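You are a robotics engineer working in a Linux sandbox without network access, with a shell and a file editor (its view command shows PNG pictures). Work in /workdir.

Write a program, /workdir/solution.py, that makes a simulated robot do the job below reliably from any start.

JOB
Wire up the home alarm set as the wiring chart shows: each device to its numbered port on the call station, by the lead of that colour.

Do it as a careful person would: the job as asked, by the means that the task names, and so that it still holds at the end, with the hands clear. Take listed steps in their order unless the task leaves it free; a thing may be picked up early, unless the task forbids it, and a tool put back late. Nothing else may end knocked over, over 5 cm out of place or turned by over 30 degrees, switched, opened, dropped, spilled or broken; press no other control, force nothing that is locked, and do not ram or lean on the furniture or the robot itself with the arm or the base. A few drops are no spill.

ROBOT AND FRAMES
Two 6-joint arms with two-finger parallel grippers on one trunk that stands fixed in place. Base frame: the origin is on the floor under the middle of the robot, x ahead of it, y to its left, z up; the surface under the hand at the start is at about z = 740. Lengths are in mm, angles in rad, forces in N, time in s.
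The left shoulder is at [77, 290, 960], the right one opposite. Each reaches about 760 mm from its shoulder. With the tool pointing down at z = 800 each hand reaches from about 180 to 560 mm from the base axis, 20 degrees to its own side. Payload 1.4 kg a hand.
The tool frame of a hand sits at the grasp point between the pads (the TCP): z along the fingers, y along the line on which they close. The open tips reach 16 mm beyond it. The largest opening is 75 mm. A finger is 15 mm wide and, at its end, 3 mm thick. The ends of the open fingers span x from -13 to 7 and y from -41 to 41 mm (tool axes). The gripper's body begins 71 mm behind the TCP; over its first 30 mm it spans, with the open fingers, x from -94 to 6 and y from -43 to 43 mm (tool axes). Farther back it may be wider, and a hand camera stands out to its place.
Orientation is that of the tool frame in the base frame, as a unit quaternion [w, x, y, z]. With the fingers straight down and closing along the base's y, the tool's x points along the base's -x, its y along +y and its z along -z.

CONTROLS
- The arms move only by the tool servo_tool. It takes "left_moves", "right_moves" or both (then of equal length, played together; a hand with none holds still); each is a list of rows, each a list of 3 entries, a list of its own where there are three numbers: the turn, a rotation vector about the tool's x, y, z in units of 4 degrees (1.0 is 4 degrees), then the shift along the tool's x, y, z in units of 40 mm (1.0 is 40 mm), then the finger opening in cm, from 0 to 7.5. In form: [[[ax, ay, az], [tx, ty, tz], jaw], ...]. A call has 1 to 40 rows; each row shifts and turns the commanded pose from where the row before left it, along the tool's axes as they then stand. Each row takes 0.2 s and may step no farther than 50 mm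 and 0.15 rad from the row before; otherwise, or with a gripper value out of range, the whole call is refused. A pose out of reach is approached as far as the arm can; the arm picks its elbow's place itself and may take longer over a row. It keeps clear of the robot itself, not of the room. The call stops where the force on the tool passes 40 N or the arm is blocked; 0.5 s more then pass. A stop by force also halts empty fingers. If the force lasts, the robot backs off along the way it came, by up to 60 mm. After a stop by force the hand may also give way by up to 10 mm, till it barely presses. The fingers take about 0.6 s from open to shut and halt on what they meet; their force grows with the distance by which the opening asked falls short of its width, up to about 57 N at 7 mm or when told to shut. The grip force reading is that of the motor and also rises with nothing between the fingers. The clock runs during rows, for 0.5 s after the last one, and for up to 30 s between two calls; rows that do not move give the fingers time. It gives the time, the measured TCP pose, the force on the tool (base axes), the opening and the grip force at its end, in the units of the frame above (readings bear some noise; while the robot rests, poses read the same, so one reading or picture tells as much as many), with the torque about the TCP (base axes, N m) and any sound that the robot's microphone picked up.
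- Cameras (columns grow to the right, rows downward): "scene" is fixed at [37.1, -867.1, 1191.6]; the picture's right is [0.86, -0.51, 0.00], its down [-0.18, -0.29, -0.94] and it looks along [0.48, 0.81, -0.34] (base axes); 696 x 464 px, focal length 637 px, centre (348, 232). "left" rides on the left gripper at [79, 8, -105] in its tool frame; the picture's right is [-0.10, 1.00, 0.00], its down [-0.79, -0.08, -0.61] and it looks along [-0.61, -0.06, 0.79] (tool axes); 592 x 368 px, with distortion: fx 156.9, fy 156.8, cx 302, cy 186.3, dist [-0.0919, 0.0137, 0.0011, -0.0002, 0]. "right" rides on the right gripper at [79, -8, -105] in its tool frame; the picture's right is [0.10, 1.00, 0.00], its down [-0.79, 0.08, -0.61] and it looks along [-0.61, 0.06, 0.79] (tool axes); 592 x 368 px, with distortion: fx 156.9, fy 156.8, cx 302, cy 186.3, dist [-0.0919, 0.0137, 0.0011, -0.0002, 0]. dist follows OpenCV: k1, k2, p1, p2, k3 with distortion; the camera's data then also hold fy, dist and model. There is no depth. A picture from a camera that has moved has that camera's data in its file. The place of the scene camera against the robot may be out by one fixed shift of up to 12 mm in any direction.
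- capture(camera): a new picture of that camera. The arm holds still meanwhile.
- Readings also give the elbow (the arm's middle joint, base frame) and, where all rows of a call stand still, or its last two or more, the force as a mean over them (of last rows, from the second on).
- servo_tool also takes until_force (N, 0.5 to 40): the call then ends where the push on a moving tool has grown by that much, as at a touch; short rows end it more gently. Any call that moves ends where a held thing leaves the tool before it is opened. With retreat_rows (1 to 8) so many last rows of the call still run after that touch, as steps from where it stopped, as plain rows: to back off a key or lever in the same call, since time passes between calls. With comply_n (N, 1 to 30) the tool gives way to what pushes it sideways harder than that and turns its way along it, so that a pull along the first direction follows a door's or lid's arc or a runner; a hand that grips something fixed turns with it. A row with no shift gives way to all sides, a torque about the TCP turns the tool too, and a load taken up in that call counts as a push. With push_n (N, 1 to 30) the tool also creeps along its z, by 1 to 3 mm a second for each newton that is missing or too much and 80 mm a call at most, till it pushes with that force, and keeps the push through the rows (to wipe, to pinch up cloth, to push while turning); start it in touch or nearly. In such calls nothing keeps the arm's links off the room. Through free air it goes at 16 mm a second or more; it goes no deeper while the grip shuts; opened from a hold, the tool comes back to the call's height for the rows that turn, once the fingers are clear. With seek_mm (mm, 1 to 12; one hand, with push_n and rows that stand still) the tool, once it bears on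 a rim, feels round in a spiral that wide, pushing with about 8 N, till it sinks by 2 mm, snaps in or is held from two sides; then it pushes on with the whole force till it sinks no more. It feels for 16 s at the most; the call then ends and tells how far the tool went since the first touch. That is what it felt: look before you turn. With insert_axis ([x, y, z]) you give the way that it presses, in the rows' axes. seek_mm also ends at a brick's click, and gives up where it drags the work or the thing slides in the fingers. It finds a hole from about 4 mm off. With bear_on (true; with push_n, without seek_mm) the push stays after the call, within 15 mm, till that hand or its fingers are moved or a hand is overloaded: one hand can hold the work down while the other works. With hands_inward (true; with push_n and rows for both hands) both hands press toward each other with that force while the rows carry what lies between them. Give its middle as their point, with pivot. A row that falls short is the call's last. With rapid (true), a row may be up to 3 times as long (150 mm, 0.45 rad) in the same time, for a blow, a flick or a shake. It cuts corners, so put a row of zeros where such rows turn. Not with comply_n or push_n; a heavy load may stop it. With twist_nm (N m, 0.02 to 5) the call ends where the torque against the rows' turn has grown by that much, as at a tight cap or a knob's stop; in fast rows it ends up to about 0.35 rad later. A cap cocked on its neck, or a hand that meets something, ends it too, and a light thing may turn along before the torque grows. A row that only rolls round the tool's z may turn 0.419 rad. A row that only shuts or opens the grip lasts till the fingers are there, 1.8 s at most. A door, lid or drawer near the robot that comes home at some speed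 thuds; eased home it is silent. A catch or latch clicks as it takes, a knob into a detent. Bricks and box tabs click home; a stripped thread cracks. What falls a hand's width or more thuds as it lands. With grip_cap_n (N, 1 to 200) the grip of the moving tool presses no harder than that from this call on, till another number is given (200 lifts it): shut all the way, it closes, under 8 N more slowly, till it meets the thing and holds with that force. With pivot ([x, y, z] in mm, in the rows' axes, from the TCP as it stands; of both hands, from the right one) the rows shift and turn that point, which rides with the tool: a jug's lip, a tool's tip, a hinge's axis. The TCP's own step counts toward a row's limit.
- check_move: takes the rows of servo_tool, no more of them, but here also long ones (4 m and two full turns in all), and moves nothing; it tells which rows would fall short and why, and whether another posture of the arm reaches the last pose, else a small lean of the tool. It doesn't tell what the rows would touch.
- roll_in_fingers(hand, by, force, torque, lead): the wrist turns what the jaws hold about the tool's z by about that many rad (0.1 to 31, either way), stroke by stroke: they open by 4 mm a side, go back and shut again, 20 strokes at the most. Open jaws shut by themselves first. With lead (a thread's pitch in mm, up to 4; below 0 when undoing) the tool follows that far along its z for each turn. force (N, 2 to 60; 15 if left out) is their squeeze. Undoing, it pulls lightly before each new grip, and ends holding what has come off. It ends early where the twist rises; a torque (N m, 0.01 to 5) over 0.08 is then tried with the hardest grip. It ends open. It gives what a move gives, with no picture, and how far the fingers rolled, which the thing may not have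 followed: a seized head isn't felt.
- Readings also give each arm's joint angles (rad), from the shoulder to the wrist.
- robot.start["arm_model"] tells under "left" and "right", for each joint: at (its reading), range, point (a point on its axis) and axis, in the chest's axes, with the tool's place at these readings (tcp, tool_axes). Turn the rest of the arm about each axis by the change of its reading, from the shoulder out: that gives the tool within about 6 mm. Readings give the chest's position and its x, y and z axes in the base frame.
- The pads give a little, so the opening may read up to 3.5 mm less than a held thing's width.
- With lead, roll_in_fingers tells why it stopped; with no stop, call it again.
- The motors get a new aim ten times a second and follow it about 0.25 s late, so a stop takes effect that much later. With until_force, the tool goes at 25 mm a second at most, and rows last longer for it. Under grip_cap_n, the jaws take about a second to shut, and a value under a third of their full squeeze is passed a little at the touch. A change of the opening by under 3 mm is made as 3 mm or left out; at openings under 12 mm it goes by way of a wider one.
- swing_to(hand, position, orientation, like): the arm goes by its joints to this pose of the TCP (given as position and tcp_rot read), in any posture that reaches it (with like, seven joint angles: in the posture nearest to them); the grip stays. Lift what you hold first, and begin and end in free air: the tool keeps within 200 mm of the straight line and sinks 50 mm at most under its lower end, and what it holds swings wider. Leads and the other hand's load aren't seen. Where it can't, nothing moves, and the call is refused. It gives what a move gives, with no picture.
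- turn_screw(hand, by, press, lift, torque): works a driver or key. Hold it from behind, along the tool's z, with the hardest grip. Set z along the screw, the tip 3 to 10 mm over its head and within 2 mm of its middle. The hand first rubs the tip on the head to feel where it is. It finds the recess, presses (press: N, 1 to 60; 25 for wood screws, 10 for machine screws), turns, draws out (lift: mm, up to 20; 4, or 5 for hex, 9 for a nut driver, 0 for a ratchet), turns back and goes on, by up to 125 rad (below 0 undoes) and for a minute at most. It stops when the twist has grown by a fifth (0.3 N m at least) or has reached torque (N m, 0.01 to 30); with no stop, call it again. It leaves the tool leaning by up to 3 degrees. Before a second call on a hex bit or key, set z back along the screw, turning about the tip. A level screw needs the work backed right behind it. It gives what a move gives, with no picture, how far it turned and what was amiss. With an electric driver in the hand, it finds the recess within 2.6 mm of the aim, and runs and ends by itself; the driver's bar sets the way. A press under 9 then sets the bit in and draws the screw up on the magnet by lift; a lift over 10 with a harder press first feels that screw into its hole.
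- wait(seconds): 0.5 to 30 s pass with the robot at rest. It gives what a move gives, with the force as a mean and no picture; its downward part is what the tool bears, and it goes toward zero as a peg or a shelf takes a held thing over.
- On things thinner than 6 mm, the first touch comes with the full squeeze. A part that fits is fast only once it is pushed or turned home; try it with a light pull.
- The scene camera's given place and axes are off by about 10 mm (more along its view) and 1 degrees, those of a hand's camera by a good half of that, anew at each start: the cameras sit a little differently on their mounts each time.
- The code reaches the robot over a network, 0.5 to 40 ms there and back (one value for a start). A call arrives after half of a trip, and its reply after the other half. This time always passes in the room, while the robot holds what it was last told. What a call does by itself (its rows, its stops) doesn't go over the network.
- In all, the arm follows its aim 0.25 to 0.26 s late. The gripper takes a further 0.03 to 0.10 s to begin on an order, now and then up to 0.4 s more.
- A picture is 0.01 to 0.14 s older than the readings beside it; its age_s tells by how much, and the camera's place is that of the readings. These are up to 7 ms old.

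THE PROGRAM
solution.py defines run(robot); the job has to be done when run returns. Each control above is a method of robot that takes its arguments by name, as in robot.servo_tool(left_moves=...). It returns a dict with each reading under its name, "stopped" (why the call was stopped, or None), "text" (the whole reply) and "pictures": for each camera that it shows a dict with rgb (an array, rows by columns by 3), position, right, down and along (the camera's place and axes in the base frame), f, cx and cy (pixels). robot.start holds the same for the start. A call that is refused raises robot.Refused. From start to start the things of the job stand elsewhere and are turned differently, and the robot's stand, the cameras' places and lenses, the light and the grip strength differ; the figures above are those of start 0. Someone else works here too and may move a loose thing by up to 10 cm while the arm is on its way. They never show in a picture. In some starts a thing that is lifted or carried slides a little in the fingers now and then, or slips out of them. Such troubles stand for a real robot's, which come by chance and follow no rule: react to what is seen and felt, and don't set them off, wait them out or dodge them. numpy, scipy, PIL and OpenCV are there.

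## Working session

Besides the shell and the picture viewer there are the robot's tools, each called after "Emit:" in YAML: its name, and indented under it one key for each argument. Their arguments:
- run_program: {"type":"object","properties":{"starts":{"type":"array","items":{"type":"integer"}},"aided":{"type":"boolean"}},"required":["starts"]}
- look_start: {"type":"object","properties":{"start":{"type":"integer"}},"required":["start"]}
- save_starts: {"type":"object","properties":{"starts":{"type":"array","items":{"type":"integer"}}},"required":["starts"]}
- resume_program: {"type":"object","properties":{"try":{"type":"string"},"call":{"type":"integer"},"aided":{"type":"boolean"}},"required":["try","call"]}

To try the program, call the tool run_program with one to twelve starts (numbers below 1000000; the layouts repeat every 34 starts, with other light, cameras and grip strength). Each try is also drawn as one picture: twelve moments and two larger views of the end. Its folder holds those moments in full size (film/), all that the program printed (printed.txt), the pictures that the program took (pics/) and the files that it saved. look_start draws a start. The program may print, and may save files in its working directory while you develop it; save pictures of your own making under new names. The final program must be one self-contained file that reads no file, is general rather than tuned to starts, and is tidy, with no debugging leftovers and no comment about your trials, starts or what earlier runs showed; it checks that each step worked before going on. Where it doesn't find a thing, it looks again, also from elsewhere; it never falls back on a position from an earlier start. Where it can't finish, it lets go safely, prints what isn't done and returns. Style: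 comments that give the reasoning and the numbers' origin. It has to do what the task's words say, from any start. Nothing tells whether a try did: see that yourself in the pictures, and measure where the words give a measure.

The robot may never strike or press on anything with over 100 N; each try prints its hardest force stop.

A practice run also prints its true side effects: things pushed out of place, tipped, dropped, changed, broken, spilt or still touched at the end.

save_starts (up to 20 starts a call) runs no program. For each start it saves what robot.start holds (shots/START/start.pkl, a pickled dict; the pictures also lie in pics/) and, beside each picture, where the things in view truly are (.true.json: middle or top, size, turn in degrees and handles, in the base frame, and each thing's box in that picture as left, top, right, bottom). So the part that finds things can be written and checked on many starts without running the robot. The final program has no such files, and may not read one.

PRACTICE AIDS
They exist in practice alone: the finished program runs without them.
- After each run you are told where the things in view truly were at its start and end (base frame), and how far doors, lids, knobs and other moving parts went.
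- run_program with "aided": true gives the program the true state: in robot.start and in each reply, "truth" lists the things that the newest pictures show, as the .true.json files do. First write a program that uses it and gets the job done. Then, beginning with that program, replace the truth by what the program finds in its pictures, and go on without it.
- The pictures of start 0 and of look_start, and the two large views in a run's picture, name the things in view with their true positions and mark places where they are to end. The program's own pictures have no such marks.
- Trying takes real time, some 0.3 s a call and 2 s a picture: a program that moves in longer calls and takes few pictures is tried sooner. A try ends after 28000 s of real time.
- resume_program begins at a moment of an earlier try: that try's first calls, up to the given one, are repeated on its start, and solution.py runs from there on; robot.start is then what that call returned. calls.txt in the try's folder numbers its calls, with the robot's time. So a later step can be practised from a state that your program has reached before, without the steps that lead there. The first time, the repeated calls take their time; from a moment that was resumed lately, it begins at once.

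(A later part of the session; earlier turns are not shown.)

```bash
cd /workdir && cat src/20_board.py src/25_room.py src/40_leads.py; diff src_v2/50_job.py src/50_job.py | head -5; ls runs | tail -30
```

```text
# ------------------------------------------------------------------ the board

# The board's frame: the origin is on the table below the middle of the call
# station's front, x points into the sockets, y to the left and z up. The sizes
# below are those of the alarm set, measured from pictures taken all round it.
SOCKET_Z = 34.0
SOCKETS = {"door": 238.0, "smoke": 150.0, "port 1": 66.0, "port 2": 22.0,
           "port 3": -22.0, "port 4": -66.0, "gas": -137.8, "help": -224.6}

# Marks on the fronts, which lie in one plane: text ("" for a dot), y, z, width, height.
NAMES = [("DOOR", 238.3, 52.3, 40.5, 9.7), ("SMOKE", 150.9, 52.3, 59.3, 11.6),
         ("1", 66.6, 54.3, 5.1, 17.1), ("2", 22.2, 54.6, 9.1, 17.4),
         ("3", -21.4, 54.7, 8.9, 17.3), ("4", -65.3, 54.5, 10.9, 20.2),
         ("GAS", -137.2, 52.2, 34.9, 11.8), ("HELP", -224.5, 51.7, 44.6, 11.2)]
LAMPS = [("", 238.2, 80.6, 8.6, 8.6), ("", -137.9, 69.2, 8.6, 8.6)]
MARKS = NAMES + LAMPS + [("", y, SOCKET_Z, 4.8, 4.8) for y in SOCKETS.values()]


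def draw_mark(text, width, height):
    """A mark's ink at 1 mm a pixel, with 4 mm of blank around it."""
    if text:
        sheet = Image.new("L", (600, 200))
        ImageDraw.Draw(sheet).text((20, 20), text, 255, ImageFont.load_default(100), stroke_width=3)
    else:
        sheet = Image.new("L", (102, 102))
        ImageDraw.Draw(sheet).ellipse((1, 1, 100, 100), 255)
    ink = np.array(sheet.crop(sheet.getbbox()), np.float32) / 255
    rows, columns = ink.shape
    ink = cv2.copyMakeBorder(ink, 50, 50, 50, 50, cv2.BORDER_CONSTANT)
    ink = cv2.GaussianBlur(ink, (0, 0), sigmaX=0.4 * columns / width, sigmaY=0.4 * rows / height)
    half_w, half_h = int(width / 2 + 4), int(height / 2 + 4)
    y, x = np.mgrid[-half_h:half_h + 1, -half_w:half_w + 1].astype(np.float32)
    return cv2.remap(ink, (x / width + 0.5) * columns + 49.5, (y / height + 0.5) * rows + 49.5,
                     cv2.INTER_LINEAR)


INK = [draw_mark(text, width, height) for text, _, _, width, height in MARKS]


def front_grid(y, z, half_w, half_h, step=1.0):
    """Points on the plane of the fronts, laid out as one sees them standing before it."""
    down, right = np.mgrid[-half_h:half_h + 1, -half_w:half_w + 1] * step
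    return np.stack([np.zeros_like(right), y - right, z - down], -1)


def match_marks(view, radius):
    """[(point, pixel)] for each mark that shows within `radius` mm of where it should."""
    gray, faintest = view.rgb.mean(2), view.rgb.min(2)
    found = []
    for (text, y, z, _, _), ink in zip(MARKS, INK):
        point = np.array([0.0, y, z])
        pixels = view.project(point + np.array([[0, 0, 0], [0, 1, 0], [0, 0, 1]]))
        if view.pose[0][0] > -30 or not view.shows(pixels, 8).all():
            continue
        grain = 1 / np.linalg.norm(pixels[1:] - pixels[0], axis=1)  # mm a pixel
        if grain.max() > (4.5 if text else 3.0):
            continue
        rows, columns = ink.shape
        grid = front_grid(y, z, columns // 2 + radius, rows // 2 + radius)
        blurred = cv2.GaussianBlur(ink, (0, 0), sigmaX=0.9 * grain[0], sigmaY=0.9 * grain[1])
        score = cv2.matchTemplate(-view.sample(gray, grid), blurred, cv2.TM_CCOEFF_NORMED)
        i, j = np.unravel_index(score.argmax(), score.shape)
        if score[i, j] < 0.7 or min(i, j) == 0 or max(i, j) == 2 * radius:
            continue
        # A finger, plug or cord in front of the mark has to cross its blank rim.
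        patch = view.sample(faintest, grid[i:i + rows, j:j + columns])
        rim = np.r_[patch[0], patch[-1], patch[:, 0], patch[:, -1]]
        if rim.min() < 0.62 * np.median(rim) or np.median(rim) < 0.2 * np.percentile(faintest, 80):
            continue
        peak = [0.5 * (a - c) / (a - 2 * b + c) for a, b, c in (score[i, j - 1:j + 2], score[i - 1:i + 2, j])]
        found.append((point, view.project(point + [0, radius - j - peak[0], radius - i - peak[1]])))
    return found


def search_board(view):
    """Where the eight names show, as [(point, pixel)], when the board may be 150 mm and
    15 degrees from where the view's pose has it. The picture is laid on trial planes,
    and the row of names is slid, stretched and slanted over each."""
    gray = cv2.GaussianBlur(view.rgb.mean(2), (0, 0), 0.5)
    inks = [cv2.GaussianBlur(ink, (0, 0), 2.0)[::2, ::2] for ink in INK[:len(NAMES)]]
    places = np.array([name[1:3] for name in NAMES]) - [0, 54]
    grid = front_grid(0, 54, 240, 55, 2.0)
    best, pixels = 0.0, None
    for depth in range(-120, 121, 40):
        for yaw in np.radians(np.arange(-15, 16, 6)):
            plane = grid @ rot(UP * yaw).T + [depth, 0, 0]
            flat = -view.sample(gray, plane)
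            scores = []
            for ink in inks:
                i, j = ink.shape[0] // 2, ink.shape[1] // 2
                padded = cv2.copyMakeBorder(flat, i, i, j, j, cv2.BORDER_REPLICATE)
                scores.append(cv2.matchTemplate(padded, ink, cv2.TM_CCOEFF_NORMED))
            loose = [cv2.dilate(np.maximum(s, 0) ** 2, np.ones((3, 5))) for s in scores]
            for scale in np.arange(0.93, 1.08, 0.02):
                for slant in np.radians(np.arange(-8, 8.1, 1.0)):
                    at = np.rint([[20 - 0.5 * scale * (z + y * slant), 135 - 0.5 * scale * y]
                                  for y, z in places]).astype(int)
                    total = sum(s[i:i + 70, j:j + 210] for s, (i, j) in zip(loose, at))
                    if total.max() > best:
                        best, pixels = total.max(), []
                        for s, (i, j) in zip(scores, at + np.unravel_index(total.argmax(), total.shape)):
                            near = s[i - 1:i + 2, j - 2:j + 3]
                            a, b = np.unravel_index(near.argmax(), near.shape)
                            pixels.append(view.project(plane[i + a - 1, j + b - 2]) if near.max() > 0.55 else None)
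    return [(np.array([0.0, name[1], name[2]]), pixel)
            for name, pixel in zip(NAMES, pixels or []) if pixel is not None]


def find_tip(view, pixel, radius):
    """The end of the dark finger near a pixel, if plain table lies behind it.
    The camera is upside down, so the fingers point to the picture's top."""
    left, top = np.rint(pixel).astype(int) - radius
    patch = view.rgb[top:top + 2 * radius + 12, left:left + 2 * radius + 1].max(2)
    patch = cv2.resize(patch, None, fx=4, fy=4, interpolation=cv2.INTER_CUBIC)
    dark, light = np.percentile(patch[-24:], 5), np.median(patch[:24])
    if light < 1.7 * dark:
        return None
    _, labels, stats, _ = cv2.connectedComponentsWithStats(np.uint8(patch < (dark + light) / 2))
    rows, columns = np.nonzero(labels == 1 + stats[1:, cv2.CC_STAT_AREA].argmax())
    if rows.min() < 6 or rows.max() < len(patch) - 1:
        return None
    return np.array([left + (columns[rows <= rows.min() + 4].mean() + 0.5) / 4 - 0.5, top + rows.min() / 4 - 0.5])


# ------------------------------------------------------------------ what the hands keep clear of

# Blocks on the table, as x from, x to, y from, y to and height.
BLOCKS = np.array([
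    [0, 113, -268, 268, 13],  # the base plate
    [0, 50, 208, 268, 96], [0, 100, 100, 200, 100], [0, 100, -98, 98, 74],  # door, smoke, station
    [0, 50, -178, -98, 123], [0, 80, -262, -187, 62], [10, 70, -255, -195, 78],  # gas, help, its button
    [120, 400, -345, 345, 45], [140, 400, -345, 345, 90], [160, 400, -345, 345, 270],  # the leaning chart
    [-140, 400, -900, -505, 42], [140, 400, -900, -545, 270],  # the nebuliser's parts and chart
    [-300, 400, 560, 900, 40],  # things on the next table
], float)
LANE = -85.0  # x at which a hand passes before the board and the plugs in it


def gripper_points(jaw):
    """Points on the outline of the fingers, the body and the camera, in the tool's frame.
    Shut fingers are taken to hold a plug, whose pin stands out beyond them."""
    half = jaw / 2
    outline = np.array([[-94, 43, -101], [-94, 43, -50], [-58, half + 28, -38], [-34, half + 18, -19],
                        [-5, half + 3, 16], [7, half + 3, 16], [7, half + 33, -50], [7, 43, -101],
                        [70, 22, -91], [93, 22, -91], [93, 22, -119]])
    edge = np.vstack([np.linspace(a, b, 5) for a, b in zip(outline, outline[1:])])
    return np.vstack([edge * [1, side, 1] for side in (-1, 0, 1)] + [[-20, 0, 38]] * bool(jaw < 14))


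def clearance(pose, jaw, blocks):
    """The distance between the gripper and the nearest block."""
    points = (pose[0] + gripper_points(jaw) @ pose[1].T)[:, None]
    low = np.c_[blocks[:, 0], blocks[:, 2], np.full(len(blocks), -100.0)]
    outside = np.maximum(np.maximum(low - points, points - blocks[:, [1, 3, 4]]), 0)
    return np.linalg.norm(outside, axis=2).min()


# ------------------------------------------------------------------ the leads

# Hue (degrees), tolerance and saturation of each lead, with the table taken as grey.
# Yellow's tolerance is narrow because wood lies at hues up to 35.
COLOURS = {"red": (2, 13, 0.66), "yellow": (46, 11, 0.68), "green": (130, 40, 0.52), "blue": (225, 25, 0.6)}

# A plug along its axis, from the middle of its round body: the cord's sleeve behind, the pin ahead.
BODY_RADIUS, BODY_HALF, SLEEVE, PIN, CORD_RADIUS = 6.0, 14.0, 10.0, 14.0, 2.0
# A lead is traced in steps of 5 mm from the front of a plug's body. So many steps lead
# to the plug's end, and so many to the middle of the 340 mm cord.
PLUG_END, MIDDLE = 8, 41


class Plug:
    def __init__(self, middle, heading, pitch=0.0):
        self.middle, self.heading, self.pitch = np.array(middle, float), wrap(heading), pitch

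    @property
    def axis(self):
        return np.cos(np.radians(self.pitch)) * ahead(self.heading) + np.sin(np.radians(self.pitch)) * UP

    def at(self, along):
        return self.middle + along * self.axis


def tint(view, colour):
    """Per pixel: how much of a lead's colour it has (in proportion to the share that the lead
    covers), and how pure that is (1 on the lead, whatever the shade)."""
    if colour not in view.tints:
        x, y = np.mgrid[-200:-10:8.0, -300:300:8.0]
        points = np.stack([x, y + np.clip(view.pose[0][1], -250, 150), 0 * x], -1)
        table = view.sample(view.rgb, points)[view.shows(view.project(points))]
        if len(table) < 50:
            table = view.rgb[:len(view.rgb) // 2].reshape(-1, 3)
        white = np.median(table[table.min(1) >= np.percentile(table.min(1), 40)], 0)
        # The window's light is bluer than the lamp's, so white may differ by a tenth from place to place.
        local = (cv2.medianBlur(np.uint8(view.rgb), 41) + 1.0) / white
        local = np.clip(local / local.mean(2, keepdims=True), 0.9, 1.1)
        image = cv2.GaussianBlur(np.float32(view.rgb / white / local), (0, 0), 0.5)
        hue, saturation, value = cv2.split(cv2.cvtColor(image, cv2.COLOR_RGB2HSV))
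        wanted, tolerance, full = COLOURS[colour]
        amount = saturation * value * np.clip(2.5 - 2.5 * np.abs(wrap(hue - wanted)) / tolerance, 0, 1)
        view.tints[colour] = amount, np.clip(amount / np.maximum(value, 0.3) / full, 0, 1)
    return view.tints[colour]


def table_grid(step, z):
    x, y = np.mgrid[-250:340:step, -515:560:step]
    return np.stack([x, y, np.full_like(x, z)], -1)


def likeness(view, colour, middles, axes):
    """How well plugs with these middles and axes (n by 3) explain the picture, up to 1: a body
    of the lead's colour, bare beside and before it, and the thinner sleeve behind it."""
    across = np.cross(axes, middles - view.pose[0])
    across /= np.linalg.norm(across, axis=1)[:, None]

    def purity(along, aside):
        along, aside = (np.ravel(a)[:, None] for a in np.meshgrid(along, aside))
        points = middles[:, None] + along * axes[:, None] + aside * across[:, None]
        return view.sample(tint(view, colour)[1], points)

    body = np.sort(purity([-10, -3, 3, 10], [-3, 3]), 1)[:, :7].mean(1)
    left, right = purity([-10, 0, 10], [11]).mean(1), purity([-10, 0, 10], [-11]).mean(1)
    # Seen at a slant, the body's ends cover more of the line that it lies on.
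    sight = middles - view.pose[0]
    sight /= np.linalg.norm(sight, axis=1)[:, None]
    cosine = np.abs(np.sum(sight * axes, 1))
    cover = (BODY_RADIUS * cosine / np.sqrt(1.001 - cosine ** 2))[:, None] * axes
    middles = middles + cover
    before = purity([19, 23], [-2, 2]).mean(1)
    middles = middles - 2 * cover
    sleeve, bare = purity([-19, -23], [0]).mean(1), purity([-21], [-7, 7]).mean(1)
    return (body - 0.6 * np.minimum(left, right) - 0.25 * np.maximum(left, right)
            - 0.4 * before - 0.3 * bare - 0.5 * np.maximum(0, 0.75 * body - sleeve))


def find_plugs(view, colour, near=None):
    """Plugs of a colour that lie on the table, the likeliest first; with `near`, only
    those within 25 mm of that point."""
    grid = table_grid(2.5, BODY_RADIUS)
    usable = np.linalg.norm(grid - view.pose[0], axis=2) < 2.6 * view.pose[0][2] + 60
    usable &= (grid[..., 0] < -8) | (np.abs(grid[..., 1]) > 270)  # not on the board
    if near is not None:
        usable &= np.linalg.norm(grid - near, axis=2) < 25
    thick = cv2.erode(view.sample(tint(view, colour)[1], grid), np.ones((3, 3)))
    spots = grid[usable & (thick > 0.4)]
    spots = spots[::1 + len(spots) // 2000]
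    if not len(spots):
        return []
    headings = np.arange(0, 360, 12.0)
    scores = np.array([likeness(view, colour, spots, np.tile(ahead(h), (len(spots), 1))) for h in headings])
    plugs = []
    while scores.max() > 0.3 and len(plugs) < 4:
        turn, spot = np.unravel_index(scores.argmax(), scores.shape)
        plug = fit_plug([view], colour, Plug(spots[spot], headings[turn]), np.diag([4, 4, 0, 10, 0]))
        plug.score = likeness(view, colour, plug.middle[None], plug.axis[None])[0]
        offset = spots - plug.middle
        scores[:, (np.abs(offset @ plug.axis) < 26) & (np.abs(np.cross(offset, plug.axis)[:, 2]) < 9)] = 0
        scores[:, np.linalg.norm(spots - spots[spot], axis=1) < 6] = 0
        if plug.score > 0.4:
            plugs.append(plug)
    return sorted(plugs, key=lambda plug: -plug.score)


def outline_distance(view, plug, pixels, back, front):
    """How far pixels lie outside the outline of a cone on the plug's axis, whose ends
    are given as (place along the axis, radius)."""
    across = ahead(plug.heading + 90)
    angles = np.linspace(0, 2 * np.pi, 20, endpoint=False)[:, None]
    ring = 1.01 * (np.cos(angles) * across + np.sin(angles) * np.cross(plug.axis, across))
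    corners = view.project(np.vstack([plug.at(along) + radius * ring for along, radius in (back, front)]))
    corners = corners[cv2.convexHull(corners.astype(np.float32), returnPoints=False).ravel()]
    edges = np.roll(corners, -1, 0) - corners
    normals = edges[:, ::-1] * [1, -1] / (np.linalg.norm(edges, axis=1)[:, None] + 1e-9)
    return (pixels @ normals.T - np.sum(corners * normals, 1)).max(1)


def fit_plug(views, colour, guess, doubts):
    """Shift and turn a plug till its outline fits the pictures. Each row of `doubts` is a way in
    which the guess may be off, by about that much: x, y, z, heading and pitch."""
    doubts = np.array([row for row in doubts if np.any(row)], float)
    body = (-BODY_HALF, BODY_RADIUS), (BODY_HALF, BODY_RADIUS)
    back = (-BODY_HALF, BODY_RADIUS), (0.05 - BODY_HALF, BODY_RADIUS)
    sleeve = (-BODY_HALF - SLEEVE, 3.4), (-BODY_HALF, 3.8)
    cord = (-BODY_HALF - SLEEVE - 12, 4.0), (-BODY_HALF - SLEEVE, 2.5)

    def changed(amounts):
        change = amounts @ doubts
        return Plug(guess.middle + change[:3], guess.heading + change[3], guess.pitch + change[4])

    def misfit(amounts):
        plug, parts = changed(amounts), [amounts]
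        for view, pixels, seen in patches:
            on_body, on_back, on_sleeve = (ndtr(-outline_distance(view, plug, pixels, *part))
                                           for part in (body, back, sleeve))
            covered = np.maximum(on_body, on_sleeve)
            # The light may change evenly across the plug, and its back and sleeve have their own shades.
            facing = plug.axis @ (plug.middle - view.pose[0]) > 0
            shades = np.c_[covered[:, None] * np.c_[np.ones(len(pixels)), (pixels - pixels.mean(0)) / 10],
                           facing * on_back * (1 - on_sleeve), on_sleeve]
            shades, usual = np.vstack([shades, 0.5 * np.eye(5)]), np.r_[seen, 0.5, 0, 0, -0.15, 0]
            parts.append((shades @ np.linalg.lstsq(shades, usual, rcond=None)[0] - usual) / 0.2)
        return np.concatenate(parts)

    amounts = np.zeros(len(doubts))
    for _ in range(2):
        plug, patches = changed(amounts), []
        for view in views:
            middle = np.rint(view.project(plug.middle)).astype(int)
            pixels = np.mgrid[-45:46, -45:46].reshape(2, -1).T + middle
            pixels = pixels[view.shows(pixels, 0)]
            distance = outline_distance(view, plug, pixels, *body)
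            keep = (distance < 4) & (outline_distance(view, plug, pixels, *cord) > 1)
            pixels, distance = pixels[keep], distance[keep]
            seen = tint(view, colour)[0][pixels[:, 1], pixels[:, 0]]
            if np.sum(distance < 0) > 10:
                patches.append((view, pixels, seen / max(np.percentile(seen[distance < 0], 70), 0.05)))
        amounts = least_squares(misfit, amounts, loss="soft_l1", x_scale=0.3, max_nfev=15, ftol=1e-3).x
    return changed(amounts)


def purity_at(views, colour, points):
    """The purest that a colour shows at a grid of points in any of the views."""
    return np.max([view.sample(tint(view, colour)[1], points) for view in views], 0)


def trace_cord(views, colour, plug):
    """Points 5 mm apart along a plug and its cord, as far as that shows and a little
    past the lead's middle at most. A beam search keeps the ways with most colour and least bending."""
    paths = np.array([[plug.at(-along) for along in range(-15, 30, 5)]])
    paths[0, -1, 2] = CORD_RADIUS
    headings, scores = np.radians([plug.heading + 180]), np.zeros(1)
    turns = np.radians([-24, -14, -6, 0, 6, 14, 24])
    for _ in range(MIDDLE - 3):
        angles = headings[:, None] + turns
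        points = paths[:, -1:] + 5 * np.stack([np.cos(angles), np.sin(angles), 0 * angles], -1)
        totals = (scores[:, None] + purity_at(views, colour, points) - 2 * turns ** 2).ravel()
        points, angles, order = points.reshape(-1, 3), angles.ravel(), np.argsort(-totals)
        alike = np.rint(np.c_[points[order, :2] / 1.5, angles[order] / 0.15])
        kept = order[np.sort(np.unique(alike, axis=0, return_index=True)[1])[:150]]
        paths = np.concatenate([paths[kept // len(turns)], points[kept, None]], 1)
        headings, scores = angles[kept], totals[kept]
    shown = np.cumsum(purity_at(views, colour, paths[:1])[0] - 0.25)
    return paths[0, :shown.argmax() + 1]
13c13
< FORWARD = ahead(0)
---
> FORWARD, LEFT = ahead(0), ahead(90)
16c16
014_start2
015_start2
016_start10
016_start19
016_start2
016_start21
016_start4
016_start8
017_start10
017_start17
017_start19
017_start20
017_start21
017_start4
018_start4
019_start4
020_start4
021_start10
021_start4
022_start19
022_start20
022_start4
022_start8
023_start19
023_start23
023_start26
023_start30
023_start44
023_start8
024_start8
```

```bash
cd /workdir && cat build.py; cat dev/sum.py; cat dev/t_home.py; cat dev/m.py; ls dev exp; grep -n "def push" -A40 src_v2/50_job.py | head -80
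```

```text
import sys,glob
mode=sys.argv[1] if len(sys.argv)>1 else 'dev'
files=sorted(glob.glob('/workdir/src/*.py'))
src=''.join(open(f).read() for f in files)
if mode=='final':
    src=''.join(l for l in src.splitlines(True) if not l.lstrip().startswith('dbg(') and not l.rstrip().endswith('# DEV'))
else:
    for f in sys.argv[2:]: src+='\n\n'+open(f).read()
    src+=open('/workdir/dev/harness.py').read()
compile(src,'solution.py','exec')
open('/workdir/solution.py','w').write(src)
print(len(src.splitlines()),'lines')
import sys,glob,re,pickle;import numpy as np
ALL=pickle.load(open('/workdir/dev/ALL.pkl','rb'))
n=int(sys.argv[1]);C=[];Dn=[];T=[]
for d in sorted(glob.glob('/workdir/runs/%03d_*'%n),key=lambda d:int(d.split('start')[1])):
    try:t=open(d+'/dbg.txt').read()
    except: print(d,'no dbg');continue
    ev=[]
    for l in t.splitlines():
        m=re.match(r'\[(\d+)\]\s+(.*)',l)
        if not m: ev+=[l[-150:]] if "Error" in l or "Trouble:" in l else [];continue
        k,b=m.groups()
        if b.startswith('tow'): ev.append(f'{k}:tow {b.split()[1][0]}')
        elif b.startswith('MISS'): ev.append(f'{k}:MISS')
        elif b.startswith('TROUBLE'): ev.append(f'{k}:<{b[8:]}>')
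        elif b.startswith('pushed') and not b.startswith('pushed 8'): ev.append('S' if b.endswith('True') else f'{k}:no')
        elif b.startswith('down'): Dn.append([float(x) for x in b.split('[')[1].split(']')[0].split()])
        elif b.startswith('gap'):
            g=-float(b.split('[')[1].split()[0])
            if g>2 or float(b.split(']')[1].split()[0])<0.6: ev.append(f'{k}:gap{g:.1f}/{b.split("]")[1].split()[0]}')
        elif b.startswith('!') and 'None' not in b[:22]: ev.append(f'{k}:stop({"blocked" if "blocked" in b else "force" if "force" in b else b[:90]})')
        elif b.startswith('!') and 'thud' in b: ev.append(f'{k}:thud')
        elif b.startswith('tip  ctl'): C.append([float(x) for x in b.split('[')[1].strip(' ]').split()])
        elif b.startswith('cpu'): ev.append(f'({k} calls)')
    seen={};ev=[e for e in ev if "<" not in e or seen.setdefault(e.split(":",1)[1],[]).append(1) or len(seen[e.split(":",1)[1]])<3];print(d.split("start")[1]+":",*ev)
if C: C=np.array(C);print('ctl mean',C.mean(0).round(1),'sd',C.std(0).round(1),'max',np.abs(C).max(0))
if Dn: Dn=np.array(Dn);print('down mean',Dn.mean(0).round(1),'sd',Dn.std(0).round(1),'bad',np.sum((np.hypot(Dn[:,0],Dn[:,1])>4.5)|(Dn[:,2]>5.5)),'of',len(Dn))
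import sys,glob,re,pickle;import numpy as np
SOCK={"door": 238.0, "smoke": 150.0, "port 1": 66.0, "port 2": 22.0,"port 3": -22.0, "port 4": -66.0, "gas": -137.8, "help": -224.6}
for n in map(int,sys.argv[1:]):
  for d in sorted(glob.glob('/workdir/runs/%03d_*'%n),key=lambda d:int(d.split('start')[1])):
    D=pickle.load(open(d+'/log.pkl','rb'));L=open(d+'/dbg.txt').read().splitlines();out=[];ev=''
    b=[l for l in L if 'board left' in l][0];bx,by=[float(x) for x in b.split('[')[2].split(']')[0].split()][:2]
    fx=475 if bx<490 else 525;fy=50*round(by/50);last={}
    for l in L:
        m=re.match(r'\[(\d+)\]\s+(.*)',l)
        if not m: continue
        k,t=int(m[1]),m[2]
        if t.startswith('pushed') and not t.startswith('pushed 8'): ev+='S' if t.endswith('True') else 'n'
        if t.startswith('gap'):
            s=t[4:t.index('[')].strip();g=-float(t.split('[')[1].split()[0])
            T=[x for x in D['log'][k-1]['r'].get('truth',[]) if 'plug' in x['name'] and abs(x['centre'][1]-fy-SOCK[s])<6 and x['centre'][2]>765]
            tr=fx-12-T[0]['centre'][0] if T else None
            if ev or last.get(s)!=tr: out.append(f"{s.replace('port ','p')}:{ev}>{tr if tr is None else int(tr)}({g:.1f})")
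            last[s]=tr;ev=''
    print(d.split('start')[1],*out)
    H={}
    for e in D['log']:
        h=e.get('r',{}).get('heard')
        if h: H[str(h)]=H.get(str(h),0)+1
    print('   ',H)
import sys,glob,os;sys.path.insert(0,'/workdir/dev')
from mont import *
def picfiles(run):
    calls=[int(l.split()[0]) for l in open(run+'/calls.txt') if l.split()[-1]=='capture']
    fs=[f for f in sorted(glob.glob(run+'/pics/*.png'),key=lambda f:int(os.path.basename(f).split('_')[0])) if not os.path.basename(f).startswith('000')]
    return dict(zip(calls[len(calls)-len(fs):],fs))
if __name__=='__main__':
    # m.py cols f|h|c run:start calls... [run:start calls...]
    cols=int(sys.argv[1]);crop=sys.argv[2];cs=[]
    if os.path.exists('/workdir/view/m.png'):os.remove('/workdir/view/m.png')
    for a in sys.argv[3:]:
        if ':' in a: s=a.split(':')[1];P=picfiles('/workdir/runs/%03d_start%s'%(int(a.split(':')[0]),s))
        elif '-' in a: lo,hi=map(int,a.split('-'));cs+=[(s,c,P[c]) for c in P if lo<=c<=hi]
        else: c=max(c for c in P if c<=int(a));cs.append((s,c,P[c]))
    ims=[]
    for s,c,f in cs:
        im=cv2.imread(f)
        if 'scene' not in f:
            im=im[::-1,::-1]
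            if crop=='c': im=cv2.resize(im[140:250,225:355],None,fx=2.3,fy=2.3,interpolation=cv2.INTER_CUBIC)
        if crop=='h': im=cv2.resize(im[60:,40:-40],None,fx=0.7,fy=0.7,interpolation=cv2.INTER_AREA)
        ims.append(np.ascontiguousarray(im))
    mont(ims,'/workdir/view/m.png',cols,1.0,[f'{s}:{c}' for s,c,f in cs])
dev:
ALL.pkl
FR.pkl
GAP.pkl
LAG.pkl
SV.pkl
V.pkl
V2.pkl
V3.pkl
aim.py
aimall.py
ba.py
base.py
boot.py
col.py
fricfit.py
fricfit2.py
geo.py
harness.py
kinfit.py
kinfit2.py
lag.py
lagfit.py
lay.py
laydraw.py
m.py
mkviews.py
mont.py
plot.py
replay.py
snap.py
sum.py
t_aim.py
t_blk2.py
t_block.py
t_box.py
t_cal.py
t_close.py
t_cord.py
t_find.py
t_gap.py
t_gap2.py
t_held.py
t_home.py
t_lean.py
t_noise.py
t_plug.py
t_pur.py
t_stiff.py
t_touch.py
t_tow.py
t_tow2.py
t_tow3.py
t_track.py
tips.py
top.py

exp:
common.py
e1.py
e2.py
e3.py
e4.py
e5.py
e6.py
f1.py
p1.py
p2.py
p3.py
p4.py
p4v.py
snap.py
274:    def push_home(self, socket, held):
275-        """Push, harder each time, till the plug snaps in; then let it go."""
276-        hand = self.hand
277-        for force in (22, 24.5, 27):
278-            command = self.pressing(socket, held, 11, force)
279-            ramp = list(np.linspace(hand.command, command, 6)[1:])
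280-            hand.send(ramp + [command] * 8, push_n=force, bear_on=True, insert_axis=hand.tool_way(FORWARD, command))
281-            snapped = "snap" in hand.reply.get("heard", "")
282-            dbg('pushed', force, self.tip(socket, held), hand.force, snapped)
283-            hand.relax()
284-            dbg('relaxed', self.tip(socket, held), hand.force)
285-            if snapped:
286-                break
287-            if self.tip(socket, held)[0] < 4:
288-                raise Trouble(f"the pin has missed the {socket} socket")
289-        self.taken_at = None
290-        hand.grip(JAW)
291-        hand.shift([-15, 0, 45], step=12)
292-
293-    def regrip(self, socket, gap):
294-        """Take hold of a plug that stands proud of its socket."""
295-        hand, held = self.hand, Plug([13, 0, -12.5], 0)
296-        hand.travel(self.sunk(socket, held, PIN - gap - 15, 45), self.sunk(socket, held, PIN - gap - 5, 15), jaw=JAW)
297-        hand.look()
298-        hand.move(self.sunk(socket, held, PIN - gap), step=4)
299-        hand.grip(0)
300-        if not 8 < hand.width < 13:
301-            raise Trouble(f"the fingers missed the plug in the {socket} socket")
302-        return held
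303-
304-    def inspect(self, colour, socket):
305-        """Look, from two sides if need be, whether a plug is in a socket and how much pin shows."""
306-        hand, y = self.hand, SOCKETS[socket]
307-        self.filled.pop(socket, None)
308-        for side in (hand.sign, -hand.sign):
309-            hand.travel(pose_at(-60, y + 45 * side, 95, -25 * side, 25), jaw=75)
310-            view = hand.look()
311-            guess = Plug([-BODY_HALF - 3, y, SOCKET_Z], 0)
312-            across = np.cross(guess.middle - view.pose[0], FORWARD)
313-            plug = fit_plug([view], colour, guess, [[6, 0, 0, 0, 0], [*across / np.linalg.norm(across), 0, 0]])
314-            score = likeness(view, colour, plug.middle[None], plug.axis[None])[0]
```

```bash
cd /workdir && ls runs/022_start8 | head -20; cat dev/harness.py; grep -n "def push" -A28 runs/022_start8/solution.py 2>/dev/null | head -120
```

```text
calls.txt
dbg.txt
film
film.png
log.pkl
pics
printed.txt
solution.py


# ------------------------------------------------------------------ DEV harness
import pickle, time, traceback
np.set_printoptions(suppress=True, linewidth=200, precision=1)
LOG = []
DBG = open('dbg.txt', 'w')
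def dbg(*a):
    print(f"[{len(LOG)}]", *[round(float(x), 2) if isinstance(x, (float, np.floating)) else x for x in a], file=DBG, flush=True)

import builtins
SAID=set()
def print(*a,**k):
    if k or a not in SAID: builtins.print(*a,**k)
    if not k: SAID.add(a)
class Proxy:
    def __init__(s, robot):
        s.robot, s.start, s.Refused = robot, robot.start, robot.Refused
    def __getattr__(s, name):
        def call(**kw):
            e = dict(name=name, kw=kw); LOG.append(e)
            try:
                r = getattr(s.robot, name)(**kw)
            except s.Refused as x:
                e['refused'] = str(x); raise
            e['r'] = {k: v for k, v in r.items() if k != 'pictures'}
            e['r']['pictures'] = {c: {k: v for k, v in p.items() if k != 'rgb'} for c, p in (r.get('pictures') or {}).items()}
            if r.get('stopped') or 'heard' in r.get('text', '') or 'click' in r.get('text', '') or 'thud' in r.get('text', ''):
                dbg('  !', name, r.get('stopped'), '|', ' '.join(l for l in r['text'].split('\n') if not l.startswith(('left', 'right', 'chest', 'time', 'stopped'))))
            return r
        return call

_run = run
def run(robot):
    t = time.process_time()
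    try:
        _run(Proxy(robot))
    except Exception:
        dbg(traceback.format_exc()); print('CRASH', traceback.format_exc().splitlines()[-1])
    finally:
        dbg('cpu', round(time.process_time() - t))
        pickle.dump(dict(start=robot.start, log=LOG, extra=globals().get('EXTRA')), open('log.pkl', 'wb'))
967:    def push(self, socket, held, force, rows):
968-        """Push a plug with a force, and ease off again; tells whether it snapped in. The soft joints
969-        are wound up by what the force will bend them. A few newtons across the pin jam it, and
970-        friction hides them, so the force is swept to and fro: sideways, and along the fingers,
971-        which costs the wrist nothing."""
972-        pose = self.sunk(socket, held, 10)
973-        ramp = [share * FORWARD for share in (0.05, 0.25, 0.5, 0.75)]
974-        swept = [FORWARD + (0.08 + 0.23 * np.sin(2 * angle)) * pose[1][:, 2] + 0.13 * np.sin(3 * angle) * LEFT
975-                 for angle in np.linspace(0, 2 * np.pi, rows)]
976-        self.hand.send([self.hand.loaded(pose, held.middle @ LEVEL, force * way)
977-                        for way in ramp[1:] + swept + ramp[::-1]])
978-        dbg('pushed', force, self.tip(socket, held), self.hand.force, "snap" in self.hand.reply.get("heard", ""))
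979-        return "snap" in self.hand.reply.get("heard", "")
980-
981-    def caught(self, socket, held):
982-        """Whether the pin is in its hole: then it doesn't follow a step aside, which pulls with 1.5 N."""
983-        before = self.tip(socket, held)
984-        position, tool = self.hand.pose
985-        self.hand.move((position + 14 * self.hand.sign * LEFT, tool), step=4, touching=True)
986-        dbg('caught', before, self.tip(socket, held) - before)
987-        return abs(self.tip(socket, held)[1] - before[1]) < 6
988-
989-    def aim(self, socket, held, up, depths):
990-        """Near a socket step by step, till a picture has the pin 4 mm before it and in line."""
991-        for depth in (*depths, -4, -4, -4, -4):
992-            self.hand.move(self.sunk(socket, held, depth, up), step=3)
993-            dbg('tip  ctl', self.tip(socket, held) - [depth, 0, up])
994-            view = self.hand.look()
995-            dbg('tip', self.tip(socket, held), self.hand.width, len(view.marks))
--
1017:    def push_home(self, socket, held):
1018-        """Push, harder each time, till the plug snaps in; then let it go."""
1019-        hand = self.hand
1020-        for force in (23, 24, 25, 26):
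1021-            if self.push(socket, held, force, 29):
1022-                break
1023-            if not self.caught(socket, held):
1024-                raise Trouble(f"the pin has missed the {socket} socket")
1025-        self.taken_at = None
1026-        hand.relax()
1027-        hand.grip(JAW)
1028-        hand.shift([-15, 0, 45], step=12)
1029-
1030-    def regrip(self, socket, gap):
1031-        """Take hold of a plug that stands proud of its socket."""
1032-        hand, held = self.hand, Plug([13, 0, -12.5], 0)
1033-        hand.travel(self.sunk(socket, held, PIN - gap - 15, 45), self.sunk(socket, held, PIN - gap - 5, 15), jaw=JAW)
1034-        hand.look()
1035-        hand.move(self.sunk(socket, held, PIN - gap), step=4)
1036-        hand.grip(0)
1037-        if not 8 < hand.width < 13:
1038-            raise Trouble(f"the fingers missed the plug in the {socket} socket")
1039-        return held
1040-
1041-    def inspect(self, colour, socket):
1042-        """Look, from two sides if need be, whether a plug is in a socket and how much pin shows."""
1043-        hand, y = self.hand, SOCKETS[socket]
1044-        self.filled.pop(socket, None)
1045-        for aside, heading, tilt in ((45, -25, 25), (10, -5, 10)):
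```

```bash
cd /workdir && python dev/sum.py 22; python dev/t_home.py 22; python dev/sum.py 23; cat exp/p4.py exp/p4v.py; cat dev/snap.py
```

```text
4: 13:tow r 27:tow r 60:no 63:no 66:no 69:no 72:no 98:no S 109:tow g 122:tow g 136:<the left hand's fingers do not get down to the table> 143:tow g 177:no 180:no 183:no 186:no 189:no 217:no S 253:no 256:no 259:no 262:no 265:no 291:no S 300:tow b 314:tow b 330:tow b 363:no 366:no 369:no 371:stop(blocked) 371:no 373:stop(blocked) 373:no 405:no 406:MISS 419:no S 431:gap2.1/0.79 433:gap4.5/0.91 439:no 442:no 445:no 448:no 461:gap2.5/1.01 479:gap2.3/1.0 (484 calls)
8: 19:tow r 51:no 54:no 57:no 59:stop(blocked) 59:no 61:stop(blocked) 61:no 87:no 90:no 93:no 96:no 99:no 109:tow g 140:no 142:stop(blocked) 142:no 144:stop(blocked) 144:no 146:stop(blocked) 146:no 148:stop(blocked) 148:no 154:gap6.9/0.85 159:stop(blocked) 159:no 161:stop(blocked) 161:no 163:stop(blocked) 163:no 165:stop(blocked) 165:no 171:gap2.6/0.87 191:no 194:no 197:no 200:no 203:no 220:tow y 256:no S 283:no S 294:tow b 326:no 329:no 332:no 335:no 338:no 364:no S 378:gap2.6/0.85 (390 calls)
19: 35:no 38:no 41:no 44:no 47:no 73:no S 84:tow g 91:<the left hand has no clear way to [-168.  323.   53.]> 98:tow g 133:no 136:no 139:no 141:stop(blocked) 141:no 143:stop(blocked) 143:no 149:gap6.1/0.9 155:no 158:no 160:stop(blocked) 160:no 162:stop(blocked) 162:no 170:tow g 178:<the left hand did not get to its place> 183:<the green lead cannot be taken anywhere> 190:<the green lead cannot be taken anywhere> 260:no 263:no 266:no 269:no 272:no 298:no 301:no 304:no 307:no 310:no 320:tow b 320:<the right hand has no clear way to [  93. -370.   88.]> 327:tow b 327:<the right hand has no clear way to [  86. -365.   88.]> 334:tow b 334:<the right hand has no clear way to [  94.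 -371.   88.]> 341:tow b 341:<the right hand has no clear way to [  94. -371.   88.]> 368:no 371:no 374:no 376:stop(blocked) 376:no 378:stop(blocked) 378:no 386:<the blue lead cannot be taken anywhere> 391:<the blue lead cannot be taken anywhere> 405:tow b 413:<the right hand did not get to its place> (886 calls)
20: 13:tow r 45:no S 72:no S 83:tow g 83:<the left hand has no clear way to [107. 407.  88.]> 90:tow g 123:no 126:no 129:no 132:no 135:no 163:no S 199:no 202:no 205:no 208:no 211:no 217:gap5.1/1.0 223:no 226:no 229:no 232:no 258:no 261:no 264:no 267:no 270:no 280:tow b 313:no 316:no 319:no 321:stop(blocked) 321:no 323:stop(blocked) 323:no 349:no S (375 calls)
ctl mean [-0.4 -0.1 -0.1] sd [1.1 1.1 1.1] max [3.6 3.3 3.6]
down mean [-0.2 -0.2  3.5] sd [1.1 1.1 2.8] bad 3 of 51
4 smoke:nnnnn>0(-1.2) p1:nS>0(1.1) door:nnnnn>0(-0.5) p2:nS>0(-0.7) gas:nnnnn>0(0.1) p4:nS>0(1.6) help:nnnnn>0(-0.1) p3:nnS>0(0.2) door:nnnn>0(0.3)
    {'snap': 8}
8 smoke:nnnnn>50(0.6) p1:nnnnn>50(-0.5) door:nnnnn>56(6.9) door:nnnn>52(2.6) p2:nnnnn>50(-1.5) gas:nS>50(-0.4) p4:nS>50(0.8) help:nnnnn>50(1.2) p3:nS>50(-0.2)
    {'snap': 7}
19 smoke:nnnnn>0(0.4) p1:nS>0(-0.6) door:nnnnn>6(6.1) door:nnnn>0(-0.1) gas:nnnnn>0(0.5) p4:nnnnn>0(1.2) help:nnnnn>0(0.2) door:>1(-0.0) help:>1(1.3)
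    {'snap': 6}
20 smoke:nS>0(0.9) p1:nS>0(-2.7) door:nnnnn>0(0.4) p2:nS>0(-2.1) gas:nnnnn>5(5.1) gas:nnnn>0(0.2) p4:nnnnn>0(1.2) help:nnnnn>0(0.4) p3:nS>0(-0.2)
    {'snap': 8}
8: 13:tow r 46:no 48:stop(blocked) 48:no 50:stop(blocked) 50:no 56:gap6.9/0.79 61:no 63:stop(blocked) 63:no 65:stop(blocked) 65:no 71:gap5.0/0.91 76:no 78:stop(blocked) 78:no 80:stop(blocked) 80:no 86:gap3.1/0.92 91:stop(blocked) S 117:MISS 127:MISS 136:stop(blocked) 136:no 138:stop(blocked) 138:no 140:stop(blocked) 140:no 146:gap6.3/0.9 151:no 153:no 155:no 161:gap3.4/0.91 S 175:tow g 208:no 210:stop(blocked) 210:no 212:stop(blocked) 212:no 218:gap9.8/0.81 223:stop(blocked) 223:no 225:stop(blocked) 225:no 227:stop(blocked) 227:no 233:gap6.6/0.85 238:no 240:stop(blocked) 240:no 242:stop(blocked) 242:no 248:gap3.6/0.86 253:stop(blocked) S 279:MISS 289:MISS 297:MISS 298:<the plug does not go into the port 2 socket> 306:gap2.9/-0.0 308:gap2.6/0.0 330:stop(blocked) 330:no 332:stop(blocked) 332:no 334:stop(blocked) 334:no 340:gap6.0/0.72 S 361:tow y 394:no 396:no 398:no 404:gap6.2/0.95 S 436:no 438:no 440:no 446:gap6.3/0.96 S 460:tow b 493:no 495:stop(blocked) 495:no 497:stop(blocked) 497:no 503:gap8.5/1.01 S 513:gap2.7/1.01 534:MISS 546:MISS 558:MISS 559:<the plug does not go into the port 3 socket> 567:gap-14.1/-0.05 569:gap3.0/-0.0 571:tow b 586:tow b 621:no 623:no 625:no 631:gap7.4/0.99 S (660 calls)
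19: 37:no 39:stop(blocked) 39:no 41:stop(blocked) 41:no 47:gap8.6/0.97 S 79:no 81:no 83:no 89:gap5.4/0.91 S 103:tow g 105:<the green cord is no longer where it was seen> 112:tow g 132:stop(force) 150:MISS 160:MISS 171:no 173:stop(blocked) 173:no 175:stop(blocked) 175:no 181:gap8.1/0.86 186:no 188:no 190:no 196:gap2.5/0.84 S 206:gap2.2/0.77 208:tow g 221:tow g 256:no 258:no 260:no 266:gap6.2/0.81 S 307:no 309:stop(blocked) 309:no 311:stop(blocked) 311:no 317:gap7.4/0.99 S 348:MISS 358:MISS 367:no 369:no 371:no 377:gap6.6/0.99 S 391:tow b 405:tow b 422:<the right hand's fingers do not get down to the table> 429:tow b 470:no 472:stop(blocked) 472:no 474:stop(blocked) 474:no 480:gap8.9/0.97 485:no 487:no 489:no 495:gap5.8/0.99 S 527:no 529:no 531:no 537:gap5.7/1.0 S 550:gap2.1/0.93 554:gap2.9/0.78 561:gap2.8/1.0 (566 calls)
23: 13:tow r 26:tow r 41:tow r 56:tow r 73:tow r 90:tow r 109:tow r 141:MISS 153:MISS 165:MISS 166:<the plug does not go into the port 1 socket> 174:gap2.9/-0.0 176:gap3.2/0.0 202:no 204:no 206:no 212:gap8.6/0.94 S 226:tow g 259:no 261:no 263:no 269:gap8.9/0.88 S 305:no 307:no 309:no 315:gap4.8/0.8 S 360:no 362:stop(blocked) 362:no 364:stop(blocked) 364:no 370:gap6.2/0.97 S 407:MISS 416:stop(blocked) 416:no 417:<the pin has missed the port 4 socket> 425:gap4.7/-0.03 427:gap-0.5/-0.05 449:no 451:stop(blocked) 451:no 453:stop(blocked) 453:no 459:gap6.4/0.99 S 473:tow b 506:stop(blocked) 506:no 508:stop(blocked) 508:no 510:stop(blocked) 510:no 516:gap8.3/0.92 521:no S 549:MISS 557:MISS 572:no 573:<the pin has missed the port 3 socket> 581:gap5.6/-0.01 581:<the right hand has no clear way to [-60. -32.  95.]> 586:gap0.5/0.0 586:<the right hand has no clear way to [-60. -32.  95.]> 591:gap-19.3/0.01 596:gap-5.0/-0.04 601:gap3.3/-0.03 606:gap-1.5/-0.01 611:gap-2.1/-0.02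 627:<the red lead cannot be taken anywhere> 642:<the red lead cannot be taken anywhere> 731:gap2.6/0.99 735:gap6.6/-0.0 740:gap-0.4/-0.03 745:gap-12.3/-0.03 750:gap4.8/-0.0 755:gap0.4/-0.02 760:gap-1.5/-0.01 765:gap-17.6/0.02 770:gap-16.4/-0.04 890:gap2.2/1.0 894:gap-0.6/-0.01 899:gap5.1/-0.01 904:gap-1.2/-0.02 909:gap2.9/-0.01 914:gap2.2/-0.01 919:gap-13.3/-0.04 924:gap-1.8/-0.01 929:gap2.9/-0.01 (933 calls)
26: 11:tow r 45:no 47:no 49:no 55:gap6.6/0.88 S 86:MISS 94:MISS 105:no 107:no 109:no 115:gap6.6/0.89 S 129:tow g 145:tow g 160:tow g 195:no 197:stop(blocked) 197:no 199:stop(blocked) 199:no 205:gap8.6/0.73 S 215:gap3.4/0.56 237:no 239:no 241:no 247:gap5.6/0.77 S 273:stop(force) 290:no 292:stop(blocked) 292:no 294:stop(blocked) 294:no 300:gap7.9/0.97 S 332:no 334:no 336:no 342:gap6.4/0.99 S 354:tow b 387:no 389:stop(blocked) 389:no 391:stop(blocked) 391:no 397:gap8.6/1.0 S 431:no 433:no 435:no 441:gap6.5/1.0 S 454:gap2.4/0.59 458:gap2.3/0.59 465:gap2.4/1.01 (470 calls)
30: 13:tow r 50:no 52:stop(blocked) 52:no 54:stop(blocked) 54:no 60:gap8.5/0.83 S 91:MISS 99:MISS 108:no 110:no 112:no 118:gap6.6/0.85 S 132:tow g 167:no 169:stop(blocked) 169:no 171:stop(blocked) 171:no 177:gap8.6/0.85 182:no 184:no 186:no 192:gap6.2/0.85 S 223:MISS 231:MISS 246:no 248:no 250:no 256:gap5.0/0.86 S 297:no 299:stop(blocked) 299:no 301:stop(blocked) 301:no 307:gap8.4/1.0 312:no S 341:no 343:no 345:no 351:gap5.2/0.86 S 365:tow b 398:no 400:stop(blocked) 400:no 402:stop(blocked) 402:no 408:gap8.7/0.91 413:no 415:no 417:no 423:gap5.9/1.0 S 455:no 457:no 459:no 465:gap5.5/1.01 S 489:gap2.3/1.0 (494 calls)
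44: 13:tow r 47:MISS 55:MISS 68:no 70:stop(blocked) 70:no 72:stop(blocked) 72:no 78:gap6.3/0.92 S 116:no 118:stop(blocked) 118:no 120:stop(blocked) 120:no 126:gap5.5/0.86 S 140:tow g 173:no 175:no 177:stop(blocked) 177:no 183:gap6.7/0.83 188:stop(blocked) 188:no 190:stop(blocked) S 218:MISS 228:MISS 238:MISS 239:<the plug does not go into the port 2 socket> 247:gap3.0/0.0 249:gap3.0/-0.0 251:tow g 285:MISS 299:MISS 310:no 312:stop(blocked) 312:no 314:stop(blocked) 314:no 320:gap5.9/0.84 325:no 327:no 329:no 335:gap2.4/0.81 S 356:tow y S 421:MISS 431:MISS 445:MISS 446:<the plug does not go into the port 4 socket> 454:gap5.3/-0.04 456:gap4.5/-0.01 S 491:tow b S 531:tow b 544:tow b 579:no 581:no 583:no 584:<the pin has missed the port 3 socket> 592:gap4.6/0.01 594:gap10.7/-0.01 617:MISS 627:MISS 637:MISS 638:<the plug does not go into the port 3 socket> 646:gap1.9/-0.01 648:gap10.5/0.0 654:tow b 671:tow b S 720:gap2.3/0.95 (736 calls)
ctl mean [-0.3 -0.1 -0.1] sd [1.1 1.1 1.2] max [4.6 4.7 4.1]
down mean [-0.4 -0.2  3.1] sd [1.2 1.  2. ] bad 3 of 95
def run(robot):
    F=restore(robot,'left',{});H=F.hand;s='smoke'
    held=Plug([HELD[0],0,HELD[1]],0,HELD[2]);pt=held.middle@LEVEL;T=lambda:truth(H,'red plug',[458,200,774])
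    dbg('start',f3(F.tip(s,held)),T())
    def go(pitch,fs):
        pose=F.sunk(s,Plug(held.middle,0,held.pitch-pitch),10)
        tip=F.sunk(s,held,10);tipw=tip[0]+tip[1]@(held.at(24)@LEVEL)
        pose=(tipw-pose[1]@(held.at(24)@LEVEL),pose[1])
        q=H.joints_for(pose,H.q)[0]+H.bias
        H.heard='';H.send([q+H.winding(pt,np.array(f,float)) for f in fs])
    for pitch,fz in PARAMS:
        o=[]
        for fx in (12,16,19,22,24):
            up=[np.array([fx,0,fz])*k for k in np.linspace(0.1,1,7)]
            go(pitch,up[1:]+[up[-1]]*8+up[::-1])
            t=T();o.append('%d:%s%s%s'%(fx,'%d/%d/%d'%(t[0][0][0],t[0][1],t[0][2]) if t else None,'b' if H.reply['stopped'] else '','S' if H.heard else ''))
            if H.heard:break
        dbg('pitch',pitch,'fz',fz,*o)
        for fx in (8,14,20,24):
            up=[np.array([-fx,0,0])*k for k in np.linspace(0.1,1,6)]
            go(0,up[1:]+[up[-1]]*3+up[::-1][:-1])
            if F.tip(s,held)[0]<-3:break
        dbg('   pulled',fx,f3(F.tip(s,held)),H.heard,H.width)
        H.relax();H.move(F.sunk(s,held,-22,2));H.look();F.aim(s,held,2,(-14,-9));H.move(F.sunk(s,held,6,2),step=2.5,touching=True)
HELD=[13.6, -10.8, -0.8]
PARAMS=[(0,0),(0,-3),(0,-6),(3,-2),(-3,-2),(0,2),(0,0)]
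import sys;sys.path.insert(0,'dev')
from replay import *
S=load('45');n,s=map(int,sys.argv[1].split(':'));k=int(sys.argv[2]);D=loadrun(n,s);O={}
for side in('left','right'):
    H=S.Hand(Fake(D['start']),side);st=(H.state,H.spread,H.q_seen)
    for H,v in looks(S,D,side):
        if v.e['num']>k:break
        st=(H.state.copy(),H.spread.copy(),H.q_seen.copy())
    O[side]=[x.tolist() for x in st]
last=[e['r'] for e in D['log'][:k] if 'left_position' in e.get('r',{})][-1]
st=dict(D['start']);st.pop('truth',None);st['pictures']={c:{a:(np.asarray(b).tolist() if a in('position','right','down','along') else None) for a,b in p.items()} for c,p in st['pictures'].items()}
last={a:b for a,b in last.items() if a.startswith(('left','right'))}
open('exp/snap.py','w').write('from numpy import array\nSNAP=%r\nSTART=%r\nLAST=%r\n'%(O,st,last)+'''
def restore(robot,side,filled):
    robot.start=START
    for p in START['pictures'].values(): p['position']=np.array(p['position'])
    F=Fitter(robot,side,filled);H=F.hand;H.state,H.spread,H.q_seen=map(np.array,SNAP[side]);H.read(LAST);H.jaw=H.width if H.width>14 else 0;H.relax();F.knows_board=True
    return F
f3=lambda v:' '.join('%5.1f'%x for x in v)
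def truth(H,name,near):
    r=H.robot.capture(camera=H.side)
    return [(t['centre'],t['yaw'],t['tilt']) for t in r['truth'] if t['name']==name and np.linalg.norm(np.array(t['centre'])-near)<40]
''')
```

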